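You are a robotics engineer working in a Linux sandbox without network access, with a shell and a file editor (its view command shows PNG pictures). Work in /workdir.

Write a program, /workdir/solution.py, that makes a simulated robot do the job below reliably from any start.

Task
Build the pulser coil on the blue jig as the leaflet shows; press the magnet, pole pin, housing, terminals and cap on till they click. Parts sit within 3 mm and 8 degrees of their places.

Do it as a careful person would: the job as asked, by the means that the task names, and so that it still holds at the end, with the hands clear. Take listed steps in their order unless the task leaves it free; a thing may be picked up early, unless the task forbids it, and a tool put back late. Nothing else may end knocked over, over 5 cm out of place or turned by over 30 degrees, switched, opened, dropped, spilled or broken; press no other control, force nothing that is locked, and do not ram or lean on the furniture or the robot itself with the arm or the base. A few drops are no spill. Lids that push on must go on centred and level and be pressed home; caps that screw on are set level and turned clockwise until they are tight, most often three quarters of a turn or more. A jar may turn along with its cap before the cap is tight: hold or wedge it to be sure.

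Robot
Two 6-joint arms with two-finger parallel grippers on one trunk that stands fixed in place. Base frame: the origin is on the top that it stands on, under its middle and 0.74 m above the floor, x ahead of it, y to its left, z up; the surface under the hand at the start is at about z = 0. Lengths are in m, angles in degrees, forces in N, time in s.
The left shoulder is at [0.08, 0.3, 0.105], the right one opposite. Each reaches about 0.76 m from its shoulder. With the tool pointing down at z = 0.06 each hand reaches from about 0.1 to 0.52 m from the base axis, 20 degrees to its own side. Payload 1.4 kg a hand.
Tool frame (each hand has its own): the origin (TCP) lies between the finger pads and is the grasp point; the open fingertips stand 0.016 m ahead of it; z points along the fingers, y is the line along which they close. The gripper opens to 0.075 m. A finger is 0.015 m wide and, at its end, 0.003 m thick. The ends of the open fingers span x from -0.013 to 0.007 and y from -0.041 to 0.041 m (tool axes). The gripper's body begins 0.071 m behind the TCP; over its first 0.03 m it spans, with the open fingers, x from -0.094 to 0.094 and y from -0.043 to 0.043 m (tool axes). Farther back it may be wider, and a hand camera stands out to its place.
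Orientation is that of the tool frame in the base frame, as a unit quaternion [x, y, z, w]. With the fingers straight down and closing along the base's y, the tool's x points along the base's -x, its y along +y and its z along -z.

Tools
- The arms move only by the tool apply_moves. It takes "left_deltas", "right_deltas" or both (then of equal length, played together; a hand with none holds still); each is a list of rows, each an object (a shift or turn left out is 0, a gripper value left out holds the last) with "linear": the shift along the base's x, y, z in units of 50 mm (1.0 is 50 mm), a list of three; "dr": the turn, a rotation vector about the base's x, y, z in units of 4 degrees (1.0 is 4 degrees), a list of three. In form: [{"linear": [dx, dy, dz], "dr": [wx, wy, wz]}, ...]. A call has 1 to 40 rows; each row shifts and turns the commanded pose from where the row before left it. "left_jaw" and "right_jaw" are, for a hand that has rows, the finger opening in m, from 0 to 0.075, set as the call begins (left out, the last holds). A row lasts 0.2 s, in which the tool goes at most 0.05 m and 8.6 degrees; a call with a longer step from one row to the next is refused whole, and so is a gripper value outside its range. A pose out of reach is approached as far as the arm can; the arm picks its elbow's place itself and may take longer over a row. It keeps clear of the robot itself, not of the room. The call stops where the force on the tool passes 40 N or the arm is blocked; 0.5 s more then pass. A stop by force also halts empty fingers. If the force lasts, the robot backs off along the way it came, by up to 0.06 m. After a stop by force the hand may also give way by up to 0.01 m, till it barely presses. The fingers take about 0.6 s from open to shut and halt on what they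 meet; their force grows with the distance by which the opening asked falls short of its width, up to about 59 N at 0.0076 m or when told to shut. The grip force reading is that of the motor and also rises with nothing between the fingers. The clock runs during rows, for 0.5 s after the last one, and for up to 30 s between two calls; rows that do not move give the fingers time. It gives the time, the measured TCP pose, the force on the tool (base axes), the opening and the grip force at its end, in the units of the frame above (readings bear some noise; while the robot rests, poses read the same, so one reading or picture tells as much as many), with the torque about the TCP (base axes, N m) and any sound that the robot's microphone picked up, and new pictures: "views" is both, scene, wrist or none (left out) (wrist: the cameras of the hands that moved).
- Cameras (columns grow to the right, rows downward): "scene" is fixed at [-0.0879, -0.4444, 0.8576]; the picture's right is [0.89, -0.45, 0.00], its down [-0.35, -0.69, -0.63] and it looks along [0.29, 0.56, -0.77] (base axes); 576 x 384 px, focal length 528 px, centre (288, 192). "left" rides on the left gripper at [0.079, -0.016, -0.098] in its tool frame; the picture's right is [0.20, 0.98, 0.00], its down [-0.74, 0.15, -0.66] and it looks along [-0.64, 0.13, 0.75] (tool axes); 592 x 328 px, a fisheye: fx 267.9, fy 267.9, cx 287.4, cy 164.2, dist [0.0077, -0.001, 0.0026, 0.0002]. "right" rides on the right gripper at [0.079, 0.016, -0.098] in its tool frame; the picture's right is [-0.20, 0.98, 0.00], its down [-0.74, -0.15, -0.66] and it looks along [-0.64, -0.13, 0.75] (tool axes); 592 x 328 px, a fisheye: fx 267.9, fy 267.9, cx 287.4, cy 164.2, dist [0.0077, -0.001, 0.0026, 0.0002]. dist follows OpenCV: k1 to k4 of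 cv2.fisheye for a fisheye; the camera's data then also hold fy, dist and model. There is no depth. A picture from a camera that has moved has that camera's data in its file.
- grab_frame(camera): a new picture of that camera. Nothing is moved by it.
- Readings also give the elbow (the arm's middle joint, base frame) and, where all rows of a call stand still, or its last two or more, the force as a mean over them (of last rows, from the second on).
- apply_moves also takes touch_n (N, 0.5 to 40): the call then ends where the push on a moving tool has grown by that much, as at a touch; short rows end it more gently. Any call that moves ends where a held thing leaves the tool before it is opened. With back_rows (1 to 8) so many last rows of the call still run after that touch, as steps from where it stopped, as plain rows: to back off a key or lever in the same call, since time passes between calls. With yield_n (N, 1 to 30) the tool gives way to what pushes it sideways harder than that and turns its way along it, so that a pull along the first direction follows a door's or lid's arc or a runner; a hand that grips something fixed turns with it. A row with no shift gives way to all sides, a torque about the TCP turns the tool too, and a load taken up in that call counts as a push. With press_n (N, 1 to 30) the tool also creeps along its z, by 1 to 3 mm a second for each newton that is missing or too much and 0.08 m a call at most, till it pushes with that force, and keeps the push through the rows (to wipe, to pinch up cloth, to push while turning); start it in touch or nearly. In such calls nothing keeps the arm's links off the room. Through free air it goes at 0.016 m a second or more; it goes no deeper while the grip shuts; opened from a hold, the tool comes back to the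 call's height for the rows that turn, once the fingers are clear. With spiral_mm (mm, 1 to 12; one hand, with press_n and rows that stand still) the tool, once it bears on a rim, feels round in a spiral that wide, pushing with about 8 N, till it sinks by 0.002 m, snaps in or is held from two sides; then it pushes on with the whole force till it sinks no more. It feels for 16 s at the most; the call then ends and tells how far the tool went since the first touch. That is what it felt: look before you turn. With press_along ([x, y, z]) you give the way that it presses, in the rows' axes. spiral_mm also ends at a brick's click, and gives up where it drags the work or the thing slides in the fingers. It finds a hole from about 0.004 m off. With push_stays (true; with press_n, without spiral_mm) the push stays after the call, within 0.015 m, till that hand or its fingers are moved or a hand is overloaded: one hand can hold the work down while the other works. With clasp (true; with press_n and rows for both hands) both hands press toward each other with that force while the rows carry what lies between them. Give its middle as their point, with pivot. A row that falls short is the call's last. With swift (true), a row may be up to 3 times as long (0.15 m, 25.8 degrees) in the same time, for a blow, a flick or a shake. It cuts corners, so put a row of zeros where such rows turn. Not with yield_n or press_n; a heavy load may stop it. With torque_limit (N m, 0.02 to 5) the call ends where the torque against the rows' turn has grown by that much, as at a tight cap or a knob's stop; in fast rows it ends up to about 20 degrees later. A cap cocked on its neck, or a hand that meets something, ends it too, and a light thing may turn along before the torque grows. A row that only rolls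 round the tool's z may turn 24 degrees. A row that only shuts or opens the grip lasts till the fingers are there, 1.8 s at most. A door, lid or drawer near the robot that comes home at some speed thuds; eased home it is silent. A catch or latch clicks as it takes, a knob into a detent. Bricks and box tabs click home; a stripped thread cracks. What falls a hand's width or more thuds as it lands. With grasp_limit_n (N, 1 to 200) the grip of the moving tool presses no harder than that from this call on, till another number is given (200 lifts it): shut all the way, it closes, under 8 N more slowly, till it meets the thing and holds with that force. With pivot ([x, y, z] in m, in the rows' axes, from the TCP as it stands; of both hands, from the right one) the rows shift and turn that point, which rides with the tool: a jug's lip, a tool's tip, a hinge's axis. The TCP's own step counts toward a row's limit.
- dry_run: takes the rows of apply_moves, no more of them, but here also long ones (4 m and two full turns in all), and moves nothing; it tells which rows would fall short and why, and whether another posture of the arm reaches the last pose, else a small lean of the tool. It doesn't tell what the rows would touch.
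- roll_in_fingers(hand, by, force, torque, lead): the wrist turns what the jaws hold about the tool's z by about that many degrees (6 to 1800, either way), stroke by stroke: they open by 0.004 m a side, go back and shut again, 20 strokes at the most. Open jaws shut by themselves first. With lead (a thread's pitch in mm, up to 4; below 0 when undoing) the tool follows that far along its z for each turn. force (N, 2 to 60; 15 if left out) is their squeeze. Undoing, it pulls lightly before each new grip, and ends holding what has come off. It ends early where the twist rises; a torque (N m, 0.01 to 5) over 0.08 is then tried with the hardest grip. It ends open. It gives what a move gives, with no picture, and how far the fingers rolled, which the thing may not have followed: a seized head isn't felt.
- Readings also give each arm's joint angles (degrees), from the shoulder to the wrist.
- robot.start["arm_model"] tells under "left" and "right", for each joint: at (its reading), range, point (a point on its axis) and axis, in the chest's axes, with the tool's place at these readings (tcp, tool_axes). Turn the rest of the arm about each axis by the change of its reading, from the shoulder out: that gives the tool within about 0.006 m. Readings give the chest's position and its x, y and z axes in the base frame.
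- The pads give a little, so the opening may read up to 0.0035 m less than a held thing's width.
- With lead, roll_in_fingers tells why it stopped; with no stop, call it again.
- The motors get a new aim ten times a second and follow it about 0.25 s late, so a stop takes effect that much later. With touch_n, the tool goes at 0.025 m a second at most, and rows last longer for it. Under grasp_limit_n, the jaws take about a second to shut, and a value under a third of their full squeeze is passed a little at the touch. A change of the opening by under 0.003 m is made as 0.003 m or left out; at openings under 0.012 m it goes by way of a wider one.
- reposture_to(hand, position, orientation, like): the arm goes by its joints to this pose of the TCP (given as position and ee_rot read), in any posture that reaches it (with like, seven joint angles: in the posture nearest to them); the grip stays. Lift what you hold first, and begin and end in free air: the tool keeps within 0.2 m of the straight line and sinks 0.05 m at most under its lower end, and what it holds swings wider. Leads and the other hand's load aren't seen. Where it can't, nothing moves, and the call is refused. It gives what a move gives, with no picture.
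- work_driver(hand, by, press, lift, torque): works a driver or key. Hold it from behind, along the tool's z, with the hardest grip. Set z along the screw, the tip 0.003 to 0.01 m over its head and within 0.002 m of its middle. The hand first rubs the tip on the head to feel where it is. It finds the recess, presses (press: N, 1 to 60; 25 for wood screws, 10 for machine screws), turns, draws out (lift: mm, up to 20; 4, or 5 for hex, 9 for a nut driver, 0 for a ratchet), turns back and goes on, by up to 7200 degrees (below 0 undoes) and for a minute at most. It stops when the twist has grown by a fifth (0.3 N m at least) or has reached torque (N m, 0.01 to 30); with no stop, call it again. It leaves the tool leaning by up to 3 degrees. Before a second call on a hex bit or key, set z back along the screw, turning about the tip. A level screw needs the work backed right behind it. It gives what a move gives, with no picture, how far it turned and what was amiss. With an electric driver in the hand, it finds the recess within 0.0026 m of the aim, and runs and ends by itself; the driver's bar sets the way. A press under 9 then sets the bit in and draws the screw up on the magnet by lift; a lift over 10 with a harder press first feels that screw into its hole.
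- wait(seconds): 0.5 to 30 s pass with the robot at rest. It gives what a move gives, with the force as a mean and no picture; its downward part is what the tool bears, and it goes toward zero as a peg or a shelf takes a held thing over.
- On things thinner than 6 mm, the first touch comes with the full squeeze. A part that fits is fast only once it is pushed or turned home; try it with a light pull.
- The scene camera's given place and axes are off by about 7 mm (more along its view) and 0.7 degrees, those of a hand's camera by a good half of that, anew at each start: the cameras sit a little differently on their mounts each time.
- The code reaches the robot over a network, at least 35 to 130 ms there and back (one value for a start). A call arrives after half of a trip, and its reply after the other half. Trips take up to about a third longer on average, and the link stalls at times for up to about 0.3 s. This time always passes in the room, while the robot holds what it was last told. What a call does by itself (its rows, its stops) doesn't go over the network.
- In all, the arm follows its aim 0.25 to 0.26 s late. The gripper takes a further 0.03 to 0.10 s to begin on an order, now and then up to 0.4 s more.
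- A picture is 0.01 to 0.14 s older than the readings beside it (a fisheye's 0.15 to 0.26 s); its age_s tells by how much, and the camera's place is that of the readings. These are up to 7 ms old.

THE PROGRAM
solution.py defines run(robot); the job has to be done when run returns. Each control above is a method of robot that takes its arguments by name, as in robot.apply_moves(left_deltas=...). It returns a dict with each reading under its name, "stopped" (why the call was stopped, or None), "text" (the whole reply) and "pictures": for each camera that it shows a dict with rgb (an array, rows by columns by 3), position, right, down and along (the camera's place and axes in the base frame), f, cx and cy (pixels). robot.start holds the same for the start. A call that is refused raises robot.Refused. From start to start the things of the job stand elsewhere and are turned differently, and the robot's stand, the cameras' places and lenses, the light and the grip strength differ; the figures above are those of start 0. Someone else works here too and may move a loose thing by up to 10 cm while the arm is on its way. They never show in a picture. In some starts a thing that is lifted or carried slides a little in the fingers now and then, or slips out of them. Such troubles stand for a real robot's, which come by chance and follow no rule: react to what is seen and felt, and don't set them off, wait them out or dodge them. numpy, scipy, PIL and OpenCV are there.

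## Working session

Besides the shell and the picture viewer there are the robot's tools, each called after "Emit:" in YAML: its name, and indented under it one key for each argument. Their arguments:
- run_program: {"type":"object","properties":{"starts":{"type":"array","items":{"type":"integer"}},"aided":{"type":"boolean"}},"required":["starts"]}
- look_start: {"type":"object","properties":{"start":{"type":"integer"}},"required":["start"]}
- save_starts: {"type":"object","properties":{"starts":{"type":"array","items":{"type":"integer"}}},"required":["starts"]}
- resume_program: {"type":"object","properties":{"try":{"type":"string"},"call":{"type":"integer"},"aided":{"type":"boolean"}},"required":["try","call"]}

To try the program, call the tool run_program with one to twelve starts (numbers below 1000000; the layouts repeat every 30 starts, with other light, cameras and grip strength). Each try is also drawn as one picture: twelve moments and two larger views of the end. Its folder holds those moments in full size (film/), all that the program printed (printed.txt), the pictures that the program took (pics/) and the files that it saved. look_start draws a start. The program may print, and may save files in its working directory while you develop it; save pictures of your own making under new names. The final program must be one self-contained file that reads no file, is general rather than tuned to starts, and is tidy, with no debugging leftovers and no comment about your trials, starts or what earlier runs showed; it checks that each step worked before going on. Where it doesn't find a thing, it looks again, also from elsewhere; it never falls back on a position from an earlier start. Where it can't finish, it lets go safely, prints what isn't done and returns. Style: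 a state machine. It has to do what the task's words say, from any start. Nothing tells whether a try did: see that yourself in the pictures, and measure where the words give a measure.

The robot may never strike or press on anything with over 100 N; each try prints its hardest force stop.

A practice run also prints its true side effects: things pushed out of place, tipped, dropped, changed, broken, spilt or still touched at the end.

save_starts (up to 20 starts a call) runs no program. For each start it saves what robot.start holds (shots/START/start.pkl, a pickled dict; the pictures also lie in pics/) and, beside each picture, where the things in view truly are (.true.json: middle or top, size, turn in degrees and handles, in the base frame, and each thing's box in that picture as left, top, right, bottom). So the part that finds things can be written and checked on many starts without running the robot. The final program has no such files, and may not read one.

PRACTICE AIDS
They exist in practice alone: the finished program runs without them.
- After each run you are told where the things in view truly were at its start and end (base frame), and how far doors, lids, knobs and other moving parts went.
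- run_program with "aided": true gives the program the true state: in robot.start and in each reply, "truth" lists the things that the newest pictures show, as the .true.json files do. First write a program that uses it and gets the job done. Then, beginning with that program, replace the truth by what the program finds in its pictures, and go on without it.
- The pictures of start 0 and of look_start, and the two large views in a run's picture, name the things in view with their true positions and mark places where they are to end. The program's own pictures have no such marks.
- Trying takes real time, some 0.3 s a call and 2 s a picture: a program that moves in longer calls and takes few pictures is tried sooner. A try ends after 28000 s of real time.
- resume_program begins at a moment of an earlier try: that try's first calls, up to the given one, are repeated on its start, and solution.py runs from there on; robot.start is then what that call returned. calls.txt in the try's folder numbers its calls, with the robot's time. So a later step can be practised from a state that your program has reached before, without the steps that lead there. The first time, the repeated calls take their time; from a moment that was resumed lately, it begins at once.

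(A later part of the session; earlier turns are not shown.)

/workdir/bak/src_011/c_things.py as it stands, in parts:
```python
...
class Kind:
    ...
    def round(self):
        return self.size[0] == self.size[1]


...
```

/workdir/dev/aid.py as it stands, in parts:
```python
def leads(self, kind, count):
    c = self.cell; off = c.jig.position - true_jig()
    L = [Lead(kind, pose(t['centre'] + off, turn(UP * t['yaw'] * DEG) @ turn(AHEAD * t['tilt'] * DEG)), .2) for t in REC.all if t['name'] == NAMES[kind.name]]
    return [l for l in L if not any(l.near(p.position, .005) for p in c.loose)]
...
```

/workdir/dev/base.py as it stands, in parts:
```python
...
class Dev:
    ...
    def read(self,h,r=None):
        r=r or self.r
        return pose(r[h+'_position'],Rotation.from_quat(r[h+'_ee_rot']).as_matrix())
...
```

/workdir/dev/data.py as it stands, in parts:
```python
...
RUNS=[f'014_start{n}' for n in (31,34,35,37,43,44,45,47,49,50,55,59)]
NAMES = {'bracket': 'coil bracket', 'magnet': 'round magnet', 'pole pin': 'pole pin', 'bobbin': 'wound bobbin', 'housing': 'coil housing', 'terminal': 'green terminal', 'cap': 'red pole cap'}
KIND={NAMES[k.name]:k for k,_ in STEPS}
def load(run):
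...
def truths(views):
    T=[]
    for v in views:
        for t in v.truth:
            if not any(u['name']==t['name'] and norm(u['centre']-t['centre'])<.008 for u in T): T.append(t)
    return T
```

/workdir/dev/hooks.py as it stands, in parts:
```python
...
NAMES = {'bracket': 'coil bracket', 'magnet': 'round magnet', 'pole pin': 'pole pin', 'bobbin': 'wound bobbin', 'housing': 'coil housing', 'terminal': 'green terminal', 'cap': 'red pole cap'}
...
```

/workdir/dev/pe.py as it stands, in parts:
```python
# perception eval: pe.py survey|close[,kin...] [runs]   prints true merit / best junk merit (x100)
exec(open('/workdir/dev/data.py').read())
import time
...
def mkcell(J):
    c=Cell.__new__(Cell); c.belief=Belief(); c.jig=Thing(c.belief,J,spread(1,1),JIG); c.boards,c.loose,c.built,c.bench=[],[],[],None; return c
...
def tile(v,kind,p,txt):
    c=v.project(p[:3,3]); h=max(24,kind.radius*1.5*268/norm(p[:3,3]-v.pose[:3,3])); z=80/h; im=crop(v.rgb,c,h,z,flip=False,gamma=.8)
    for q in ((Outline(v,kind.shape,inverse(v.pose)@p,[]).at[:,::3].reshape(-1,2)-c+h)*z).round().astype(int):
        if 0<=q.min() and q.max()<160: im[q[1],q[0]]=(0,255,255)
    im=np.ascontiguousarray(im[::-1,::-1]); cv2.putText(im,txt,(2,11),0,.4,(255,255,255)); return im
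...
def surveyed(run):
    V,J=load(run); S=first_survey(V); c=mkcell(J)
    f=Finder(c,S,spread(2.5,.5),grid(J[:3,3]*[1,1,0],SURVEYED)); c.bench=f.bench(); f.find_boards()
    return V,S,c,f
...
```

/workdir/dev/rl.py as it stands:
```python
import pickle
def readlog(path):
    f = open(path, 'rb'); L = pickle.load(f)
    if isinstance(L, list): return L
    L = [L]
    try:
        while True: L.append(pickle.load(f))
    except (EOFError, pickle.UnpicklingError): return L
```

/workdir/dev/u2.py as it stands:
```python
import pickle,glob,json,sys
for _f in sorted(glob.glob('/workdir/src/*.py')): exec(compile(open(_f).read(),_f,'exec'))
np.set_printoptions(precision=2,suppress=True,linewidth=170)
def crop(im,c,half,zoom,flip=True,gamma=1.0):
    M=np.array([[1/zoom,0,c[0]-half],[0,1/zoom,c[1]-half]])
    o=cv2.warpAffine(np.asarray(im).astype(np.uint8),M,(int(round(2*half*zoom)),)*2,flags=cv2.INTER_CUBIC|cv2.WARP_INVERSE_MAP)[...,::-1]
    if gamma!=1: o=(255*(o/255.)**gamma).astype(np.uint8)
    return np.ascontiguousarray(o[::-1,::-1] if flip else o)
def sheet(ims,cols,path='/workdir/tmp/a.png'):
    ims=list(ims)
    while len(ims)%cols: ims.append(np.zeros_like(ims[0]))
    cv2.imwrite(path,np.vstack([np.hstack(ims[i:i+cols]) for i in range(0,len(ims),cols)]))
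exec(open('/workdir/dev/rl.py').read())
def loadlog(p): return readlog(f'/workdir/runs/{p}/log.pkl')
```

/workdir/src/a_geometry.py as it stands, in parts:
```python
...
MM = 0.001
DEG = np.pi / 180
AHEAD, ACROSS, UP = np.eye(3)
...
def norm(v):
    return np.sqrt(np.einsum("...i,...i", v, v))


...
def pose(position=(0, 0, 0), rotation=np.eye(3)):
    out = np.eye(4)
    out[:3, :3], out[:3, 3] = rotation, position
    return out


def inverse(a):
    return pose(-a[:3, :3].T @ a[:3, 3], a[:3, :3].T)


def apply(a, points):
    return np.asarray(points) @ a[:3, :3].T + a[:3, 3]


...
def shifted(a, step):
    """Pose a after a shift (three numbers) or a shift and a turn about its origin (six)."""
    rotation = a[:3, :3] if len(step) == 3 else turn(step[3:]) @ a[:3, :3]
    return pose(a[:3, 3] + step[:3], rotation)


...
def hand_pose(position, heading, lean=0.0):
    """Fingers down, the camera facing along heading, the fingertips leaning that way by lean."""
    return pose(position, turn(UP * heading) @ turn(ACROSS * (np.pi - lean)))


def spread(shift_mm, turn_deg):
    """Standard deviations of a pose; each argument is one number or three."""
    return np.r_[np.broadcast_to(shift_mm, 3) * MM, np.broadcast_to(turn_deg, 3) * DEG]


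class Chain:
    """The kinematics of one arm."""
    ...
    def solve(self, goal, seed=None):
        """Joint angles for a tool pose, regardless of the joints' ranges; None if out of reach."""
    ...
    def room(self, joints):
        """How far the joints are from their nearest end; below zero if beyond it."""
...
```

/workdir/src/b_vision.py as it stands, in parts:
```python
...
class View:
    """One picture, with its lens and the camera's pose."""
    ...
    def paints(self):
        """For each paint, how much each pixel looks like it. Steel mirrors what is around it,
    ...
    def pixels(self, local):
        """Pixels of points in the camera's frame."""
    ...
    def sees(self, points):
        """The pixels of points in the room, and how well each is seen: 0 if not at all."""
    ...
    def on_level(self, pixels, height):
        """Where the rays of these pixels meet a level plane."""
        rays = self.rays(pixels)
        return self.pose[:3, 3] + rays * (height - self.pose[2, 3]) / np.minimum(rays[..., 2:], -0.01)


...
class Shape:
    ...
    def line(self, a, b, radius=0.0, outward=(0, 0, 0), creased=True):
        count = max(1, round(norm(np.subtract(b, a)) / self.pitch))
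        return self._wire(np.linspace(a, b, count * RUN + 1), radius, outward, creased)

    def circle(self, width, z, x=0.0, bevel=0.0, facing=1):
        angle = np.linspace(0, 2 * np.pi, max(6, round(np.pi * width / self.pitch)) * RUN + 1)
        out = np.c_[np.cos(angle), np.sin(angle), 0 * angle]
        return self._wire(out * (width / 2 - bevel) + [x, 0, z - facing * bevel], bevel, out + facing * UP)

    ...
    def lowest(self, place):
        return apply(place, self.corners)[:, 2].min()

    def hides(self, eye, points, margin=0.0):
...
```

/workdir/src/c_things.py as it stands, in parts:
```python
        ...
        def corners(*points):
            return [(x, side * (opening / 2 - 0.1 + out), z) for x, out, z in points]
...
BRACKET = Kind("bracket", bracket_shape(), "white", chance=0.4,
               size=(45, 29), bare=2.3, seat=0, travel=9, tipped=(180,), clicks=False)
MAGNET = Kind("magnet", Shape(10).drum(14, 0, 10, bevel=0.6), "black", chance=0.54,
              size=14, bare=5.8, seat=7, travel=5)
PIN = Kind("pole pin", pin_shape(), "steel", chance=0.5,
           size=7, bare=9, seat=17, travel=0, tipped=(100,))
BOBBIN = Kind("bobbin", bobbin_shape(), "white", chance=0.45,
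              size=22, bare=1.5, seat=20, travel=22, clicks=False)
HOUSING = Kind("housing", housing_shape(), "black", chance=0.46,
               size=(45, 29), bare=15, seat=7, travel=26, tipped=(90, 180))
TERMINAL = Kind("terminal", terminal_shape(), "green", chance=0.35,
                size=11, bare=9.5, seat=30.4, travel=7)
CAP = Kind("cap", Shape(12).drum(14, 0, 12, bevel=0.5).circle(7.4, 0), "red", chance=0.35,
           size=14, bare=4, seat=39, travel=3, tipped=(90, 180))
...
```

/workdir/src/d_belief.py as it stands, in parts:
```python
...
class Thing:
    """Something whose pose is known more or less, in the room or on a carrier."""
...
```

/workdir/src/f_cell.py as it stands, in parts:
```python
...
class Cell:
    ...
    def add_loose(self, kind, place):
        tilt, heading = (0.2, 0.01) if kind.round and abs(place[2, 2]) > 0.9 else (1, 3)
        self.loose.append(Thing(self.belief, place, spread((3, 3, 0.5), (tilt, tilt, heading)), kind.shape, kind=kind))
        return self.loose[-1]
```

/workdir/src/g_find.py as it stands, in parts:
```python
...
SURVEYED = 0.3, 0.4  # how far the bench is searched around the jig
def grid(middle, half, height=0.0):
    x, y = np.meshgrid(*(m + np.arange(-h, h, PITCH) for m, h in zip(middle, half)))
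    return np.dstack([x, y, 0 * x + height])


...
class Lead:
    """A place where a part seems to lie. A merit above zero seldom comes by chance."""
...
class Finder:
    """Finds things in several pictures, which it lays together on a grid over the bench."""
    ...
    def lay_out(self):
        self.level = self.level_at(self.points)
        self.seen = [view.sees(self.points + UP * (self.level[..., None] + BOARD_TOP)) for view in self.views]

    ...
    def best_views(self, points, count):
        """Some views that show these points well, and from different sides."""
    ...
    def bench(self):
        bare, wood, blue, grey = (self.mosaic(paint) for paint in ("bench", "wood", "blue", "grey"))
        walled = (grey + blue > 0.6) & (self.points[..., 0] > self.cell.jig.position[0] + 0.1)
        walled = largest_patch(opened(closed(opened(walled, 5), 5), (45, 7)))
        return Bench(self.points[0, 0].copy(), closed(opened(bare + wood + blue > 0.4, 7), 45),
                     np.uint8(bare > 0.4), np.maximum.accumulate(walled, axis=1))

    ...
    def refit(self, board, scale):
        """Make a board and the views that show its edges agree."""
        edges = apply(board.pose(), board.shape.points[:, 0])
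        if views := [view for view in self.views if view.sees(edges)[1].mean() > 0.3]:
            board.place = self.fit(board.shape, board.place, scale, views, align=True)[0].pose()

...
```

View /workdir/tmp/o.png

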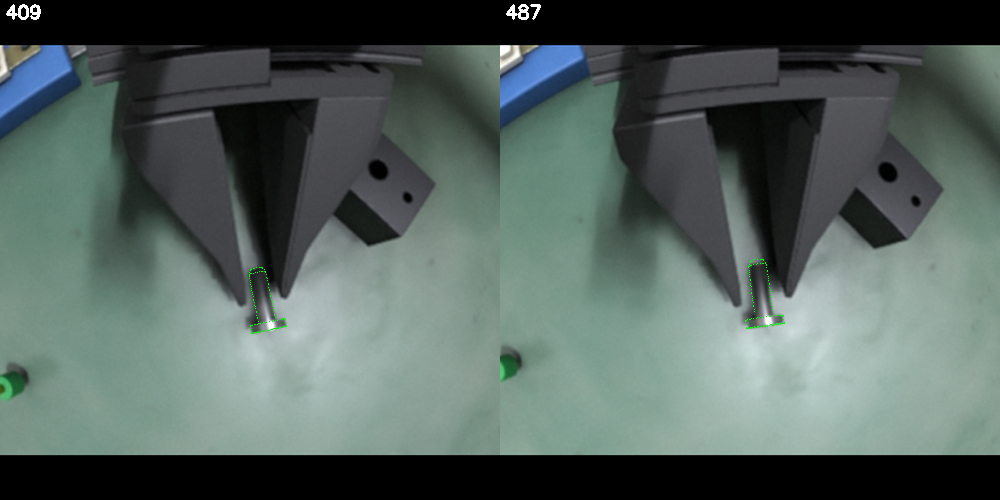

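```bash
cd /workdir && cat > tmp/t1.py <<'EOF'
exec(open('/workdir/dev/u2.py').read())
st=pickle.load(open('shots/0/start.pkl','rb'))
ch=Chain(st['arm_model']['right'],np.array(st['chest position']))
print(np.round(ch.limits/DEG))
for r in (.18,.22,.26,.3,.34,.38,.42,.46):
    row=[]
    for roll in (0,30,60,80,100,120,140):
        ok=[l for l in range(-50,51,2) if ch.room(ch.solve(hand_pose(ch.foot+AHEAD*r+UP*.02,roll*DEG,l*DEG)))>3*DEG and ch.room(ch.solve(hand_pose(ch.foot+AHEAD*r+UP*.055,roll*DEG,l*DEG)))>3*DEG]
        row.append(f'{roll}:({min(ok)},{max(ok)})' if ok else f'{roll}:-')
    print(r,*row)
EOF
python3 tmp/t1.py
```

```text
[[-148.  173.]
 [ -88.  118.]
 [   2.  175.]
 [ -88.   88.]
 [   2.  178.]
 [-118.  118.]]
0.18 0:(-36,50) 30:(-40,50) 60:(-50,50) 80:(-50,44) 100:(-50,28) 120:(-50,8) 140:(-50,-16)
0.22 0:(-30,50) 30:(-34,50) 60:(-46,50) 80:(-50,50) 100:(-50,30) 120:(-50,6) 140:(-50,-26)
0.26 0:(-24,50) 30:(-28,50) 60:(-42,50) 80:(-50,50) 100:(-50,32) 120:(-50,6) 140:(-50,-40)
0.3 0:(-20,50) 30:(-22,50) 60:(-36,50) 80:(-50,50) 100:(-50,34) 120:(-50,4) 140:-
0.34 0:(-14,50) 30:(-16,50) 60:(-28,50) 80:(-48,50) 100:(-50,36) 120:(-50,2) 140:-
0.38 0:(-8,50) 30:(-10,50) 60:(-20,50) 80:(-42,50) 100:(-50,38) 120:(-50,2) 140:-
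0.42 0:(-2,50) 30:(-4,50) 60:(-10,50) 80:(-30,50) 100:(-50,32) 120:(-50,0) 140:-
0.46 0:(4,50) 30:(4,50) 60:(0,50) 80:(-10,50) 100:(-50,18) 120:(-50,-2) 140:-
```

```bash
cd /workdir && cat > tmp/t1.py <<'EOF'
exec(open('/workdir/dev/data.py').read())
V,J=load('018_start85')
T=truths([v for v in V if v.n<64])
p=[t for t in T if t['name']=='pole pin']; print(p)
c=p[0]['centre']
ims=[]
for v in V:
    px,w=v.sees(c[None])
    if w[0]>0.25 and v.state in('SURVEY','INSPECT') and len(ims)<12:
        im=crop(v.rgb,px[0],50,2.5,gamma=.8); cv2.putText(im,f'{v.n} {w[0]:.1f}',(2,14),0,.5,(255,255,255)); ims.append(im)
sheet(ims,6)
EOF
python3 tmp/t1.py; dev/q 018_start85 60 64
```

```text
[{'name': 'pole pin', 'centre': array([ 0.22, -0.06,  0.01]), 'size': [0.014, 0.014, 0.025], 'yaw': 86.0, 'tilt': 99, 'foot_top_z': [-0.006, 0.017]}]
[63] boards 2 rig [120 311 225 711]
[63] lead cap 0.46 [-67 79 6] t0
[63] lead terminal 0.27 [111 -127 12] t0
[63] lead terminal 0.37 [-115 -194 12] t0
[63] lead bracket 0.13 [106 55 6] t0
[63] lead housing 0.27 [85 138 24] t0
[63] lead bobbin 0.14 [16 285 7] t0
[63] lead magnet 0.23 [-84 42 5] t0
[63] lead pole pin -0.04 [188 206 5] t100 h-87 -0.05 [60 379 5] t100 h-10 -0.05 [-30 -68 5] t100 h-175
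[63] == INSPECT bracket
```

View /workdir/tmp/a.png

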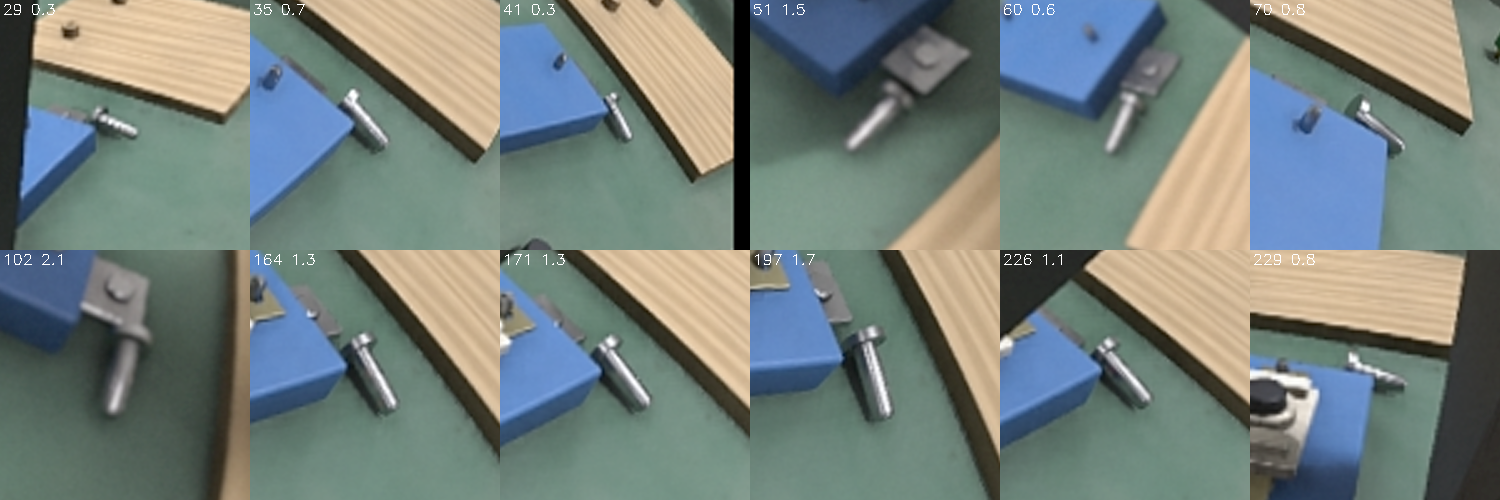

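```bash
cd /workdir && for s in 64 75 80 85; do echo "-- $s"; dev/d 018_start$s 330 | grep "## apply_moves" | grep -v "heard" | head -5; done; dev/q 018_start85 426 432; dev/tr 018_start85 428 433; dev/tr 018_start85 479 482
```

```text
-- 64
[108] ## apply_moves right hand out of reach, approached as far as the arm can: row 3 (row 3: the arm would meet the other arm; short by 0.001 m and 6.0 degrees)
[229] ## apply_moves left hand out of reach, approached as far as the arm can: row 5 (row 5: the arm would meet the robot's body; short by 0.001 m and 4.0 degrees)
-- 75
[302] ## apply_moves stopped in row 5 (left hand): the held thing left the tool; the commanded pose is now the measured one stopped in row 5 (left hand): the held thing left the tool; the commanded pose is now the measured one
[318] ## apply_moves right hand out of reach, approached as far as the arm can: row 4 (row 4: the arm would meet the other arm; short by 0.007 m and 0.0 degrees)
[375] ## apply_moves stopped in row 3 (left hand): the arm was blocked (arm near the robot's body); the commanded pose is now the measured one left hand out of reach, approached as far as the arm can: row 3 (row 3: the arm would meet the robot's body; short by 0.002 m and 7.0 degrees) | stopped in row 3 (left hand): the arm was 
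-- 80
[291] ## apply_moves right hand out of reach, approached as far as the arm can: row 4 (row 4: the arm would meet the robot's body; short by 0.001 m and 6.0 degrees)
[377] ## apply_moves right hand out of reach, approached as far as the arm can: row 2 (row 2: the arm would meet the robot's body; short by 0.002 m and 7.0 degrees)
[426] ## apply_moves right hand out of reach, approached as far as the arm can: row 10 (row 10: the arm would meet the robot's body; short by 0.001 m and 7.0 degrees)
[471] ## apply_moves right hand out of reach, approached as far as the arm can: row 1 (row 1: the arm would meet the robot's body; short by 0.001 m and 4.0 degrees)
[516] ## apply_moves right hand out of reach, approached as far as the arm can: row 3 (row 3: the arm would meet the robot's body; short by 0.001 m and 5.0 degrees)
-- 85
[299] ## apply_moves left hand out of reach, approached as far as the arm can: row 7 (row 7: the arm would meet the robot's body; short by 0.005 m and 5.0 degrees)
[426] == INSPECT pole pin
[432] !!! setback something holds the right arm back
[432] == RECOVER pole pin
[432] == SURVEY pole pin
429 r cmd [175.4 124.2 -86.7] 13 went [178.  120.3 -76. ] F [-0.4 -0.3  1.4] w 75.0 t 819.3
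432 r cmd [12.7 13.8 28.8] 22 went [ 0.4 16.2 51. ] F [-5.5 -1.6  6.4] w 74.6 t 824.7
433 r cmd [-188.2 -138.7   57.8] 14 went [-178.2 -136.6   25.1] F [ 0.6  0.6 -0.3] w 75.0 t 828.2
481 r cmd [283.7 250.   31.5] 29 went [289.4 259.1  72.2] F [-0.1 -0.5  1.1] w 75.0 t 915.6
482 r cmd [-196.8 -533.1   56.5] 37 went [-201.3 -542.3   17.2] F [0.4 0.1 1.7] w 75.0 t 924.6
```

```bash
cd /workdir && cat > tmp/t1.py <<'EOF'
exec(open('/workdir/dev/u2.py').read())
np.set_printoptions(precision=0)
for run,ns in (('018_start64',(108,229)),('018_start75',(318,375)),('018_start80',(291,377,426)),('018_start85',(299,432,481,508))):
    L=loadlog(run)
    for n in ns:
        name,kw,r=L[n]; h='left' if 'left_deltas' in kw else 'right'; o='left' if h=='right' else 'right'
        prev=[e for e in L[:n] if e[0] in('apply_moves','reposture_to')][-1][2]
        print(run[-2:],n,h,len(kw[h+'_deltas']),'from',np.array(prev[h+'_position'])*1e3,np.array(prev[h+'_joint angles'])[[0,1,3,4,5,6]],'at',np.array(r[h+'_position'])*1e3,np.array(r[h+'_joint angles'])[[0,1,3,4,5,6]],'goal',np.array(prev[h+'_position'])*1e3+np.sum([d['linear'] for d in kw[h+'_deltas']],0)*50,'other',np.array(r[o+'_position'])*1e3,L[n-1][0])
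L=loadlog('018_start85'); print(L[431][2]['text'][:600]); print(L[432][2]['text'][:1200])
EOF
python3 tmp/t1.py; cat runs/018_start85/printed.txt | tail -5; ls runs/018_start85 runs/018_start85/film
```

```text
64 108 right 8 from [146. 222.  60.] [79. 57. 34. 70. 93. 29.] at [144. 222.  59.] [79. 57. 35. 70. 94. 34.] goal [146. 226.  61.] other [296. 346. 142.] dry_run
64 229 left 8 from [ 13. 196.  79.] [104. -16. 132.  74.  87.  14.] at [  4. 200.  78.] [118. -16. 131.  74.  89.   1.] goal [  7. 203.  79.] other [ 291. -346.  141.] dry_run
75 318 right 5 from [ 91. 130.  82.] [ 87.  36.  67.  68.  84. -34.] at [ 86. 137.  63.] [ 88.  50.  46.  82.  90. -19.] goal [ 87. 138.  56.] other [272. 347. 143.] dry_run
75 375 left 15 from [ 68. -29.  60.] [87. 17. 99. 58. 92. 24.] at [ 68. -29.  60.] [87. 17. 99. 58. 92. 23.] goal [ 90. -40.  60.] other [ 287. -342.  143.] dry_run
80 291 right 9 from [ 200. -227.   71.] [ 27. -24. 135.  60.  94.  19.] at [ 204. -230.   69.] [ 27. -24. 135.  59.  92.   1.] goal [ 210. -228.   71.] other [288. 346. 139.] dry_run
80 377 right 8 from [ 200. -228.   70.] [ 27. -26. 136.  59.  93.   9.] at [ 201. -229.   70.] [ 27. -26. 136.  59.  92.   4.] goal [ 209. -229.   71.] other [290. 340. 139.] dry_run
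80 426 right 17 from [ 194. -222.   69.] [ 26. -26. 136.  65.  99.  62.] at [ 201. -229.   68.] [ 28. -24. 136.  59.  92.   3.] goal [ 207. -231.   69.] other [289. 340. 136.] dry_run
85 299 left 11 from [259. 340.  71.] [ -3. -24. 136.  50. 109.  39.] at [249. 364.  69.] [-17. -29. 140.  46.  91.  -0.] goal [238. 380.  70.] other [ 283. -341.  137.] dry_run
85 432 right 22 from [ 462. -220.   62.] [ 13.  32.  78.  63.  84. -40.] at [ 462. -204.  112.] [ 4. 42. 52. 89. 79. 59.] goal [ 475. -206.   90.] other [271. 350. 140.] dry_run
85 481 right 29 from [197. -58.  50.] [ 58.   3. 118.  52.  98.  50.] at [487. 201. 122.] [ 57.  59.  35.  35. 107. -54.] goal [481. 192.  81.] other [270. 349. 140.] dry_run
85 508 right 40 from [ 286. -342.  138.] [-10.   0. 101.  78.  91.   1.] at [291. 321.  55.] [69. 63. 36. 35. 99. 51.] goal [279. 338.  51.] other [287. 385. 136.] dry_run
every row is in reach
clock: 824.7
left_position: [0.2711, 0.3499, 0.1395]
left_ee_rot: [-0.097, 0.995, 0.007, -0.031]
left_ft_force: [-0.4, -0.9, -0.5]
left_wrist_torque: [0.02, 0.01, 0.01]
left_gripper_width: 0.075
left_gripper_force: 0.0
left_joint angles: [-12.3, 0.6, 0.0, 101.5, 81.3, 91.1, -1.1]
left_elbow: [0.0821, 0.305, 0.369]
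right_position: [0.4623, -0.2037, 0.1125]
right_ee_rot: [0.46, 0.882, 0.063, -0.078]
right_ft_force: [-5.5, -1.6, 6.4]
right_wrist_torque: [-0.1, -0.74, -0.26]
right_gripper_width: 0.0746
right_gripper_force: 0.0
right_joint angles: [4.0, 42.2, 0.0, 52.4, 89.3, 79.1, 58.7]
right_elbow: [0.257, -0.286, 0.301]
right joints allow a turn about the tool's z of: [50.0, -20.0]
chest position: [-0.0001, 0.0, 0.1049]
chest axes: [[1.0, 0.0, 0.0001], [0.0, 1.0, 0.0], [-0.0001, 0.0, 1.0]]
pole pin: something holds the right arm back
pole pin: it isn't in sight
pole pin: neither hand can take it where it lies
pole pin: it isn't in sight
Not done: pole pin, bobbin, housing, terminal, terminal, cap
runs/018_start85:
calls.txt
ckpt.pkl
dbg.txt
film
film.png
log.pkl
pics
printed.txt
shots.pkl
solution.py
views.pkl

runs/018_start85/film:
00_0s.png
01_36s.png
02_59s.png
03_131s.png
04_180s.png
05_257s.png
06_346s.png
07_477s.png
08_626s.png
09_884s.png
10_1040s.png
11_1223s.png
```

View /workdir/runs/018_start85/film.png

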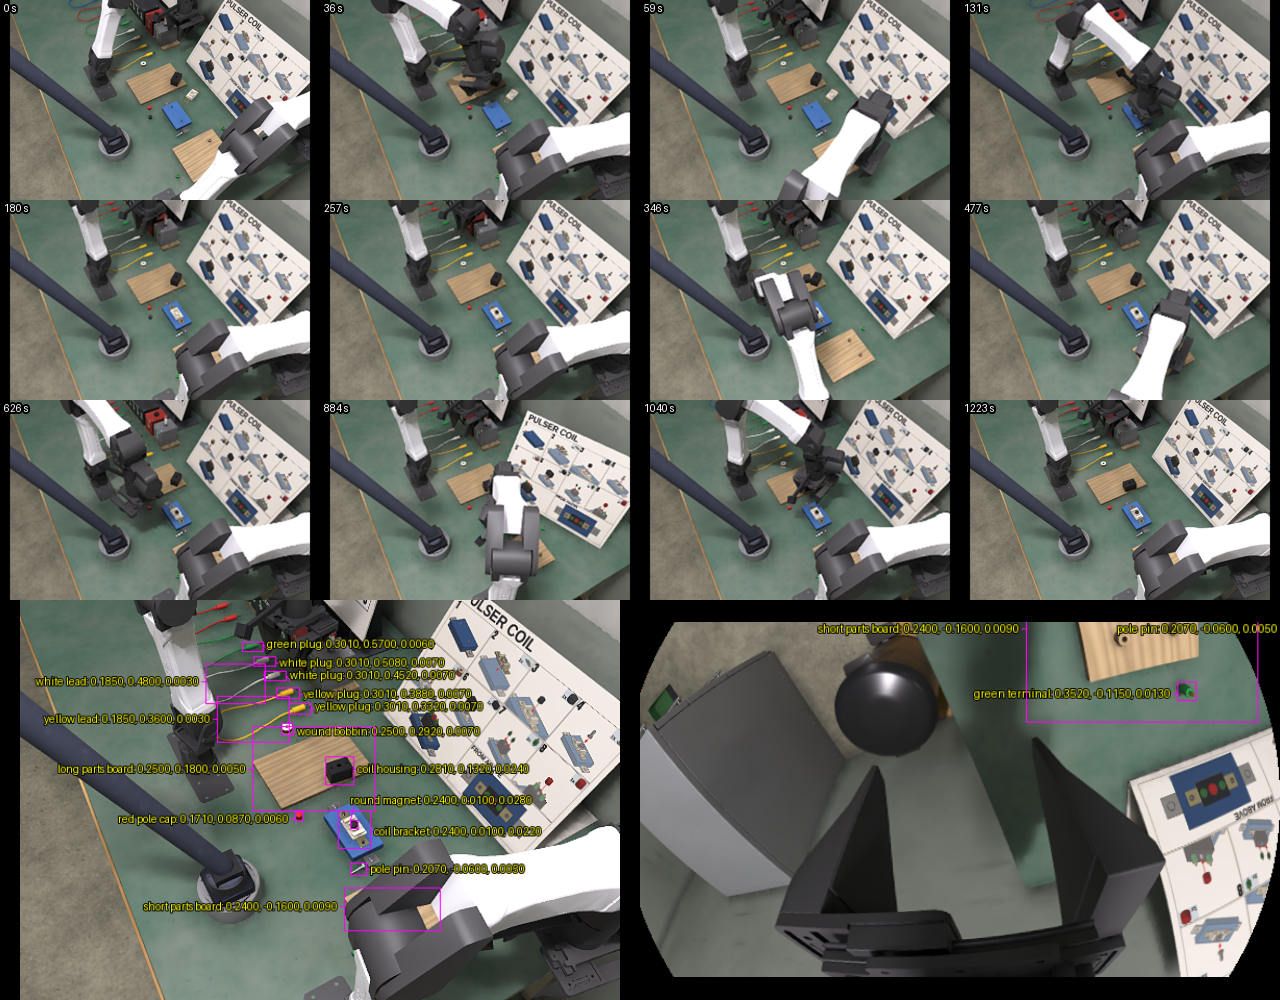

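```bash
cd /workdir && cat > tmp/t1.py <<'EOF'
import json,glob,numpy as np
np.set_printoptions(precision=0,suppress=True,linewidth=170)
names=set()
for s in range(30):
    T=[]
    for f in glob.glob(f'shots/{s}/**/*.true.json',recursive=True):
        d=json.load(open(f)); T+= d if isinstance(d,list) else d.get('things',d.get('truth',[]))
    names|={t['name'] for t in T}
print(names)
EOF
python3 tmp/t1.py
cat > tmp/t2.py <<'EOF'
import sys; sys.argv=['x']
exec(open('/workdir/dev/pe.py').read())
def surveys(V):
    out=[];cur=[]
    for v in V:
        if v.state=='SURVEY': cur.append(v)
        elif cur: out.append(cur);cur=[]
    return out
ims=[]
for run,ks in (('018_start85',(0,3,4)),('018_start89',(0,)),('018_start80',(0,)),('018_start64',(0,))):
    V,J=load(run); SS=surveys(V)
    for k in ks:
        S=SS[k]; c=mkcell(J); f=Finder(c,S,spread(2.5,.5),grid(J[:3,3]*[1,1,0],SURVEYED)); b=f.bench()
        tot=sum(cv2.remap(np.float32(v.rgb),px,None,1)*w[...,None] for v,(px,w) in zip(S,f.seen))/(sum(w for _,w in f.seen)[...,None]+.01)
        im=np.uint8(tot)[...,::-1].copy(); im[np.abs(b.wall)<.0025]=(0,0,255); im[~b.top]//=2
        ims.append(np.ascontiguousarray(im.transpose(1,0,2)[::-1,::-1]))
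sheet(ims,3)
EOF
python3 tmp/t2.py
```

```text
{'yellow lead', 'white plug', 'wound bobbin', 'short parts board', 'coil bracket', 'white lead', 'coil housing', 'red pole cap', 'long parts board', 'green plug', 'green terminal', 'yellow plug', 'pole pin', 'round magnet'}
```

View /workdir/tmp/a.png

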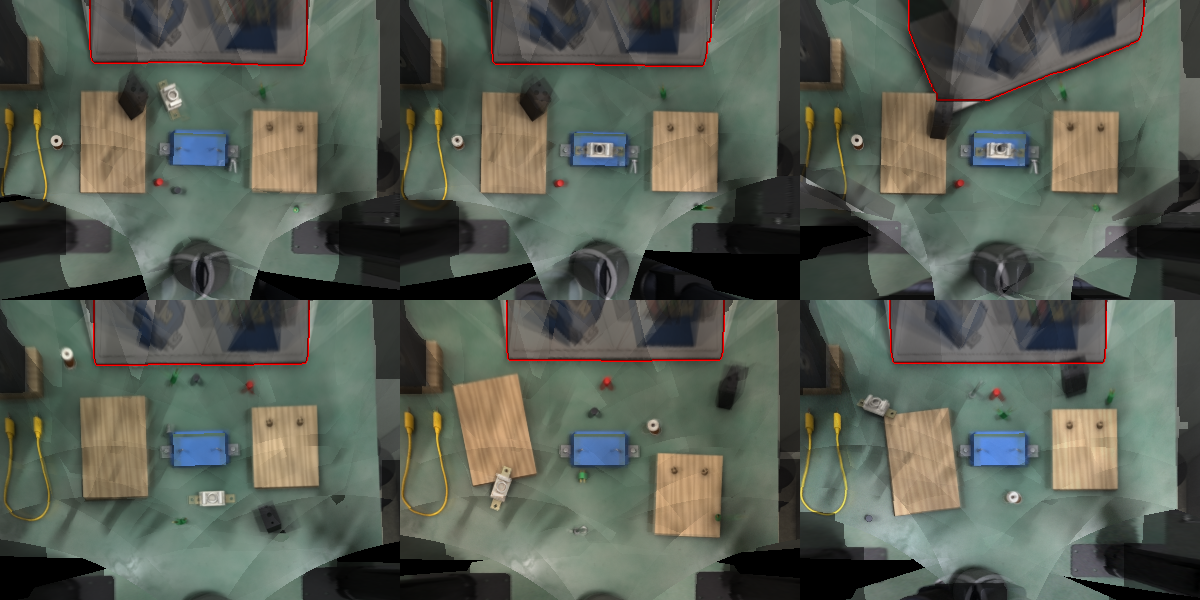

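```bash
cd /workdir && cat > tmp/collect.py <<'EOF'
# collect leads (true and junk) with their views for feature study
import sys; args=sys.argv[1:]; sys.argv=['x']
exec(open('/workdir/dev/pe.py').read())
def groups(V):
    out=[];cur=[]
    for v in V+[None]:
        if cur and (v is None or v.state!=cur[-1].state or v.kind!=cur[-1].kind or (v.state=='INSPECT' and (len(cur)>=2 or v.n>cur[-1].n+5))): out.append(cur);cur=[]
        if v is not None and v.state in('SURVEY','INSPECT'): cur.append(v)
    return out
def job(run):
    V,S,c,f=surveyed(run); T=truths(S); out=[]
    def rec(f,kind,T,mode,cnt):
        old=Lead.SURE; Lead.SURE=9; L=f.leads(kind,cnt); Lead.SURE=old
        for l in L:
            ts=[t for t in T if t['name']==NAMES[kind.name] and norm((t['centre']-l.place[:3,3])[:2])<.016]
            if ts or l.merit>-.2:
                vs=f.best_views(l.place[:3,3]+kind.shape.corners[::7],3)
                out.append(dict(run=run,mode=mode,kind=kind.name,place=l.place,merit=l.merit,true=ts[0] if ts else None,rel=l.place[:3,3]-c.jig.position*[1,1,0],views=[(v.n,v.pose) for v in vs]))
        if not any(o['true'] and o['kind']==kind.name and o['mode']==mode for o in out): print('missed',run,mode,kind.name)
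        return L
    for kind in (CAP,TERMINAL,TERMINAL,BRACKET,HOUSING,BOBBIN,MAGNET,PIN):
        L=rec(f,kind,T,'survey',5) if kind in(PIN,MAGNET,BOBBIN) else f.leads(kind,5)
        if L and L[0].merit>Lead.LIKELY and kind is not PIN: c.add_loose(kind,L[0].place)
    loose=[p for p in c.loose if p.kind not in (BRACKET,MAGNET)]; n=0
    c.built=[Thing(c.belief,shifted(c.jig.pose(),UP*(k.seat+k.height/2)),spread(1,1),k.shape,kind=k) for k in(BRACKET,MAGNET)]
    for g in groups(V):
        if g[0].state=='INSPECT' and g[0].kind=='pole pin' and len(g)==2 and n<12:
            pt=np.mean([v.on_level(v.pixels(np.array([0,-.22,1.])),.008) for v in g],0); n+=1
            c.loose=list(loose); f=Finder(c,g,spread(1.5,.3),grid(pt,(.07,.07)))
            for b in c.boards: f.refit(b,spread((4,4,.1),(.05,.05,1)))
            f.lay_out(); rec(f,PIN,truths(g),'close',2)
    return out
with Pool(2) as P: R=sum(P.map(job,[x.split('/')[-1] for r in args for x in sorted(glob.glob('/workdir/runs/'+r))],1),[])
pickle.dump(R,open('/workdir/tmp/leads.pkl','wb')); print(len(R))
EOF
time python3 tmp/collect.py '01[4578]_*'
```

```text
673
real	9m34.655s
user	18m10.434s
sys	0m3.792s
```

```bash
cd /workdir && cat > tmp/t3.py <<'EOF'
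import sys; sys.argv=['x']
exec(open('/workdir/dev/pe.py').read())
R=pickle.load(open('tmp/leads.pkl','rb'))
pics={}
for run in sorted({r['run'] for r in R}):
    L=loadlog(run)
    for r in R:
        if r['run']==run:
            for n,_ in r['views']: pics[run,n]=list(L[n][2]['pictures'].values())[0]
pickle.dump(pics,open('tmp/leadpics.pkl','wb'))
for kind in('pole pin','magnet','bobbin'):
  for mode in('survey','close'):
    rs=[r for r in R if r['kind']==kind and r['mode']==mode]
    if not rs: continue
    print(kind,mode,'true',sorted(f"{r['merit']*100:.0f}"+('L' if r['true']['tilt']>45 else '') for r in rs if r['true']))
    print('   junk',[(round(r['merit']*100),r['run'][-2:],*(r['rel'][:2]*1e3).round().astype(int).tolist()) for r in sorted(rs,key=lambda r:-r['merit']) if not r['true']][:24])
EOF
python3 tmp/t3.py
```

```text
pole pin survey true ['-18L', '-2L', '-4L', '1', '10', '10', '10', '10', '10', '10L', '11', '12', '13', '13L', '14', '14', '15', '3', '4', '6', '6', '7', '7', '7L', '8', '8']
   junk [(2, '66', 185, 208), (0, '59', 181, 197), (-1, '44', 166, -188), (-1, '45', 172, -207), (-1, '43', 178, 157), (-2, '66', 191, -194), (-2, '45', -5, -72), (-3, '47', 141, -256), (-3, '14', 164, -189), (-3, '35', -305, 125), (-3, '74', 169, 221), (-4, '45', 189, 199), (-4, '44', 170, 221), (-4, '85', 188, 207), (-4, '89', 185, -204), (-5, '79', 167, -161), (-5, '59', 184, -208), (-5, '34', 188, 204), (-5, '31', 180, 220), (-5, '14', 167, 222), (-5, 't6', 184, 208), (-6, '79', -77, -117), (-6, '79', 176, 258), (-6, '80', 110, 286)]
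pole pin close true ['-0', '-1', '-12L', '-14L', '-1L', '-1L', '-1L', '-4L', '-7L', '-7L', '10', '10', '11', '11', '11L', '12', '14', '15', '16', '19', '2L', '3', '3', '3', '3L', '3L', '4', '4L', '4L', '5', '5', '5L', '5L', '6', '6', '6', '6L', '6L', '7', '7', '7', '7', '7L', '7L', '8', '9', '9', '9', '9', '9', '9L', '9L']
   junk [(5, '89', -10, 63), (4, '65', -30, 52), (-4, '35', 121, 217), (-4, '85', -7, 66), (-4, 't6', 183, 115), (-5, 't7', -31, -40), (-5, '47', 155, 149), (-6, '17', 157, 150), (-6, '85', 271, 302), (-6, '35', 103, 229), (-7, '85', 1, 69), (-7, '89', 3, 64), (-7, '55', -7, -70), (-7, '59', -6, 67), (-7, '17', 157, 156), (-7, 't6', 46, 816), (-8, '89', -10, 57), (-8, '89', -10, 63), (-8, '65', -31, 55), (-9, '17', 154, 148), (-9, 't2', -10, 63), (-9, '66', 178, 204), (-9, 't6', -13, 64), (-9, '85', 7, 64)]
magnet survey true ['16', '16L', '17', '17L', '18', '19', '21', '22', '22', '22', '22', '22L', '23', '23', '23', '24', '24', '25', '26', '26', '26', '26', '27', '27', '27', '27', '29', '30']
   junk [(8, '43', -291, 60), (8, '80', -161, 37), (8, '34', 178, 147), (6, '79', 162, 182), (6, '37', 163, -95), (5, '65', 153, -240), (3, '47', -294, 28), (3, '64', 114, 49), (2, '65', 149, -276), (2, '34', -283, 49), (2, '89', 175, -180), (2, '66', 144, 143), (2, '44', -296, 30), (1, 't5', 88, 290), (1, '35', 87, 289), (1, '74', 162, 192), (1, '14', 159, 196), (1, '64', 180, 140), (1, '85', 179, 165), (0, '80', 181, -40), (0, '74', 162, -68), (-1, '50', -163, 37), (-1, '31', -133, -208), (-1, '71', -293, 21)]
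bobbin survey true ['10', '10', '11', '11', '11', '12', '12', '13', '13', '13', '14', '14', '14', '15', '15', '15', '15', '16', '16', '17', '20', '4', '4', '5', '5', '6', '7', '8', '9']
   junk [(6, '59', 191, -151), (5, '79', 179, -115), (3, '79', 178, -59), (2, '34', -260, 95), (-2, '47', 154, -206), (-10, '64', -5, 73), (-10, '80', -3, -64), (-10, '74', -2, -61), (-10, '44', 0, 72), (-10, '66', 0, 70), (-10, '14', -3, 68), (-10, '61', 3, 67), (-10, 't5', 0, -73), (-11, '45', 0, 72), (-11, '55', 2, 72), (-11, '71', 1, 63), (-11, '55', -1, -73), (-11, '43', -2, -72), (-11, '85', -6, -72), (-11, '34', -3, -74), (-11, '43', -7, 70), (-11, '75', 0, 75), (-12, '64', -1, -73), (-12, '50', -1, 63)]
```

```bash
cd /workdir && cat > tmp/t4.py <<'EOF'
import sys; sys.argv=['x']
exec(open('/workdir/dev/pe.py').read())
R=pickle.load(open('tmp/leads.pkl','rb')); pics=pickle.load(open('tmp/leadpics.pkl','rb'))
def vw(r):
    o=[]
    for n,p in r['views']:
        v=View(pics[r['run'],n]); v.pose=p; o.append(v)
    return o
rs=[r for r in R if r['kind']=='pole pin' and r['views']]
T=sorted([r for r in rs if r['true']],key=lambda r:r['merit'])[:15]; Jk=sorted([r for r in rs if not r['true'] and r['mode']=='close'],key=lambda r:-r['merit'])[:10]
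ims=[]
for r in T+Jk:
    for v in (vw(r)*2)[:2]: ims.append(tile(v,PIN,r['place'],f"{r['run'][-2:]} {r['mode'][0]} {r['merit']*100:.0f} {'T' if r['true'] else 'junk'}"))
sheet(ims,10)
EOF
python3 tmp/t4.py
```

```text
(no output)
```

View /workdir/tmp/a.png

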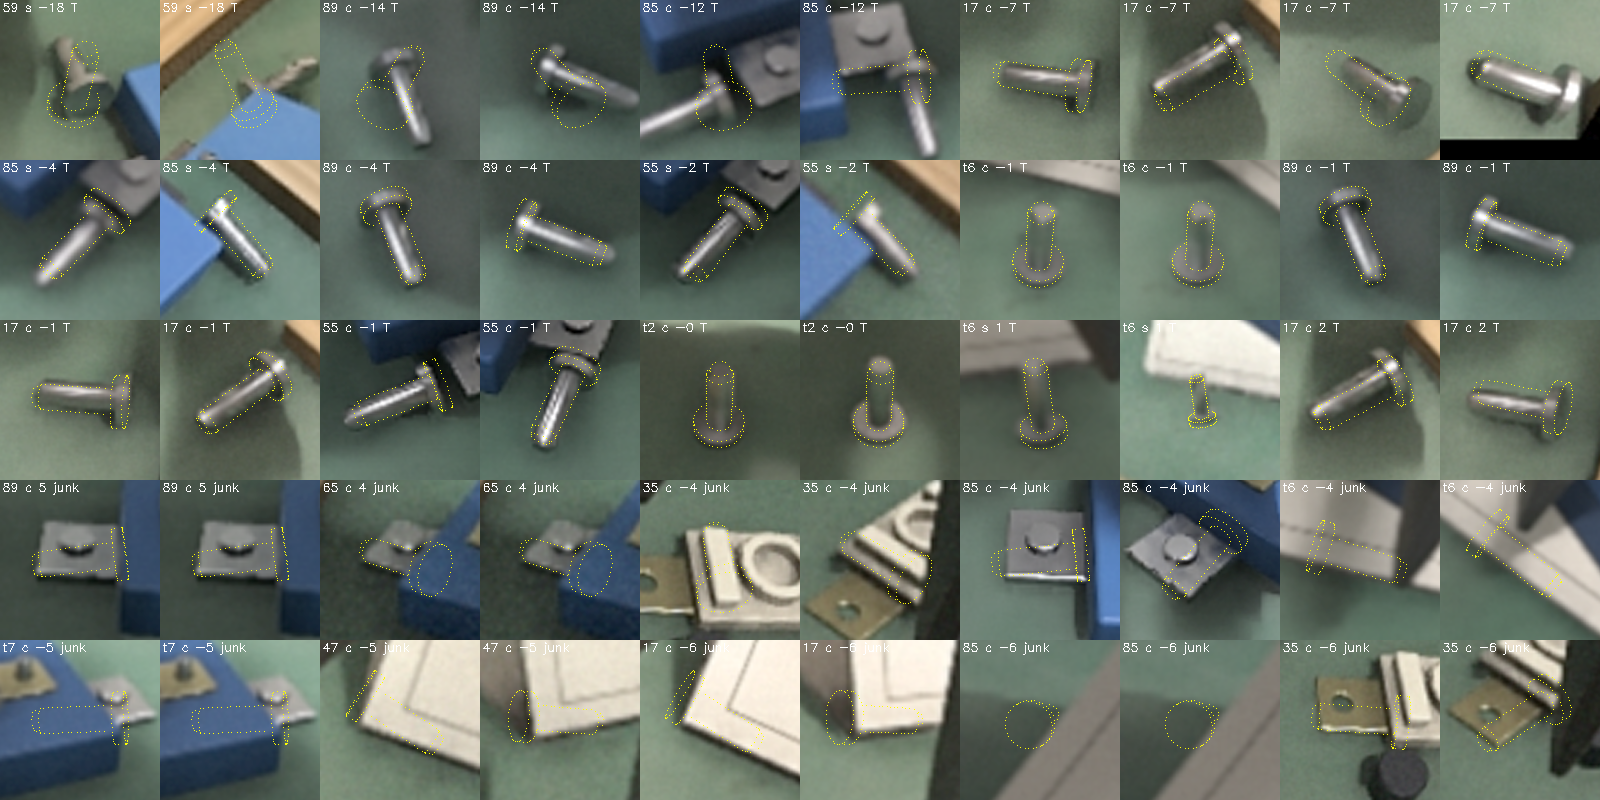

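```bash
cd /workdir && cat > tmp/t5.py <<'EOF'
import sys; sys.argv=['x']
exec(open('/workdir/dev/pe.py').read())
R=pickle.load(open('tmp/leads.pkl','rb')); pics=pickle.load(open('tmp/leadpics.pkl','rb'))
import matplotlib
EOF
python3 -c "import matplotlib" ; cat > tmp/t5.py <<'EOF'
import sys; sys.argv=['x']
exec(open('/workdir/dev/pe.py').read())
R=pickle.load(open('tmp/leads.pkl','rb')); pics=pickle.load(open('tmp/leadpics.pkl','rb'))
@lru_cache(40)
def base(k):
    v=View(pics[k]); P={n:np.float32(p)/255 for n,p in v.paints.items()}
    v.odd=1-np.maximum(np.maximum(P['bench'],P['wood']),P['blue']); v.grey=P['grey']; v.rel=P['grey']/(P['grey']+P['bench']+P['wood']+P['blue']+.02); return v
for r in R:
    kind=KIND[NAMES[r['kind']]]; place=r['place']; F=[]
    pts=grid(place[:2,3],(.045,.045),kind.shape.lowest(place)-MM)
    for n,p in r['views']:
        v=base((r['run'],n)); v.pose=p
        px,seen=v.sees(pts); eye,loc=apply(inverse(place),p[:3,3]),apply(inverse(place),pts)
        ins,a,b=(kind.shape.hides(eye,loc,m*MM)&(seen>0) for m in(0,2,7))
        ring=b&~a
        F.append([cv2.remap(im,px,None,1)[m].sum()/max(m.sum(),1) for im in(v.odd,v.grey,v.rel) for m in(ins,ring)])
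    r['F']=np.mean(F,0) if F else np.zeros(6)
pickle.dump(R,open('tmp/leads.pkl','wb'))
im=np.full((900,1200,3),255,np.uint8)
for row,kind in enumerate(('pole pin','magnet','bobbin')):
  for k in range(3):
    ox,oy=k*400+160,row*300+240
    cv2.line(im,(ox-150,oy),(ox+230,oy),(0,0,0));cv2.line(im,(ox,oy-230),(ox,oy+50),(0,0,0))
    for t in(-.2,-.1,.1,.2,.3): cv2.circle(im,(int(ox+t*700),oy),2,(0,0,0))
    for t in(.25,.5,.75,1): cv2.circle(im,(ox,int(oy-t*220)),2,(0,0,0))
    for r in R:
        if r['kind']==kind:
            cv2.circle(im,(int(ox+r['merit']*700),int(oy-(r['F'][2*k]-r['F'][2*k+1])*220)),3,(0,160,0) if r['true'] else (0,0,255),-1 if r['mode']=='close' else 1)
cv2.imwrite('tmp/a.png',im)
EOF
python3 tmp/t5.py
```

```text
Traceback (most recent call last):
  File "<string>", line 1, in <module>
    import matplotlib
ModuleNotFoundError: No module named 'matplotlib'
```

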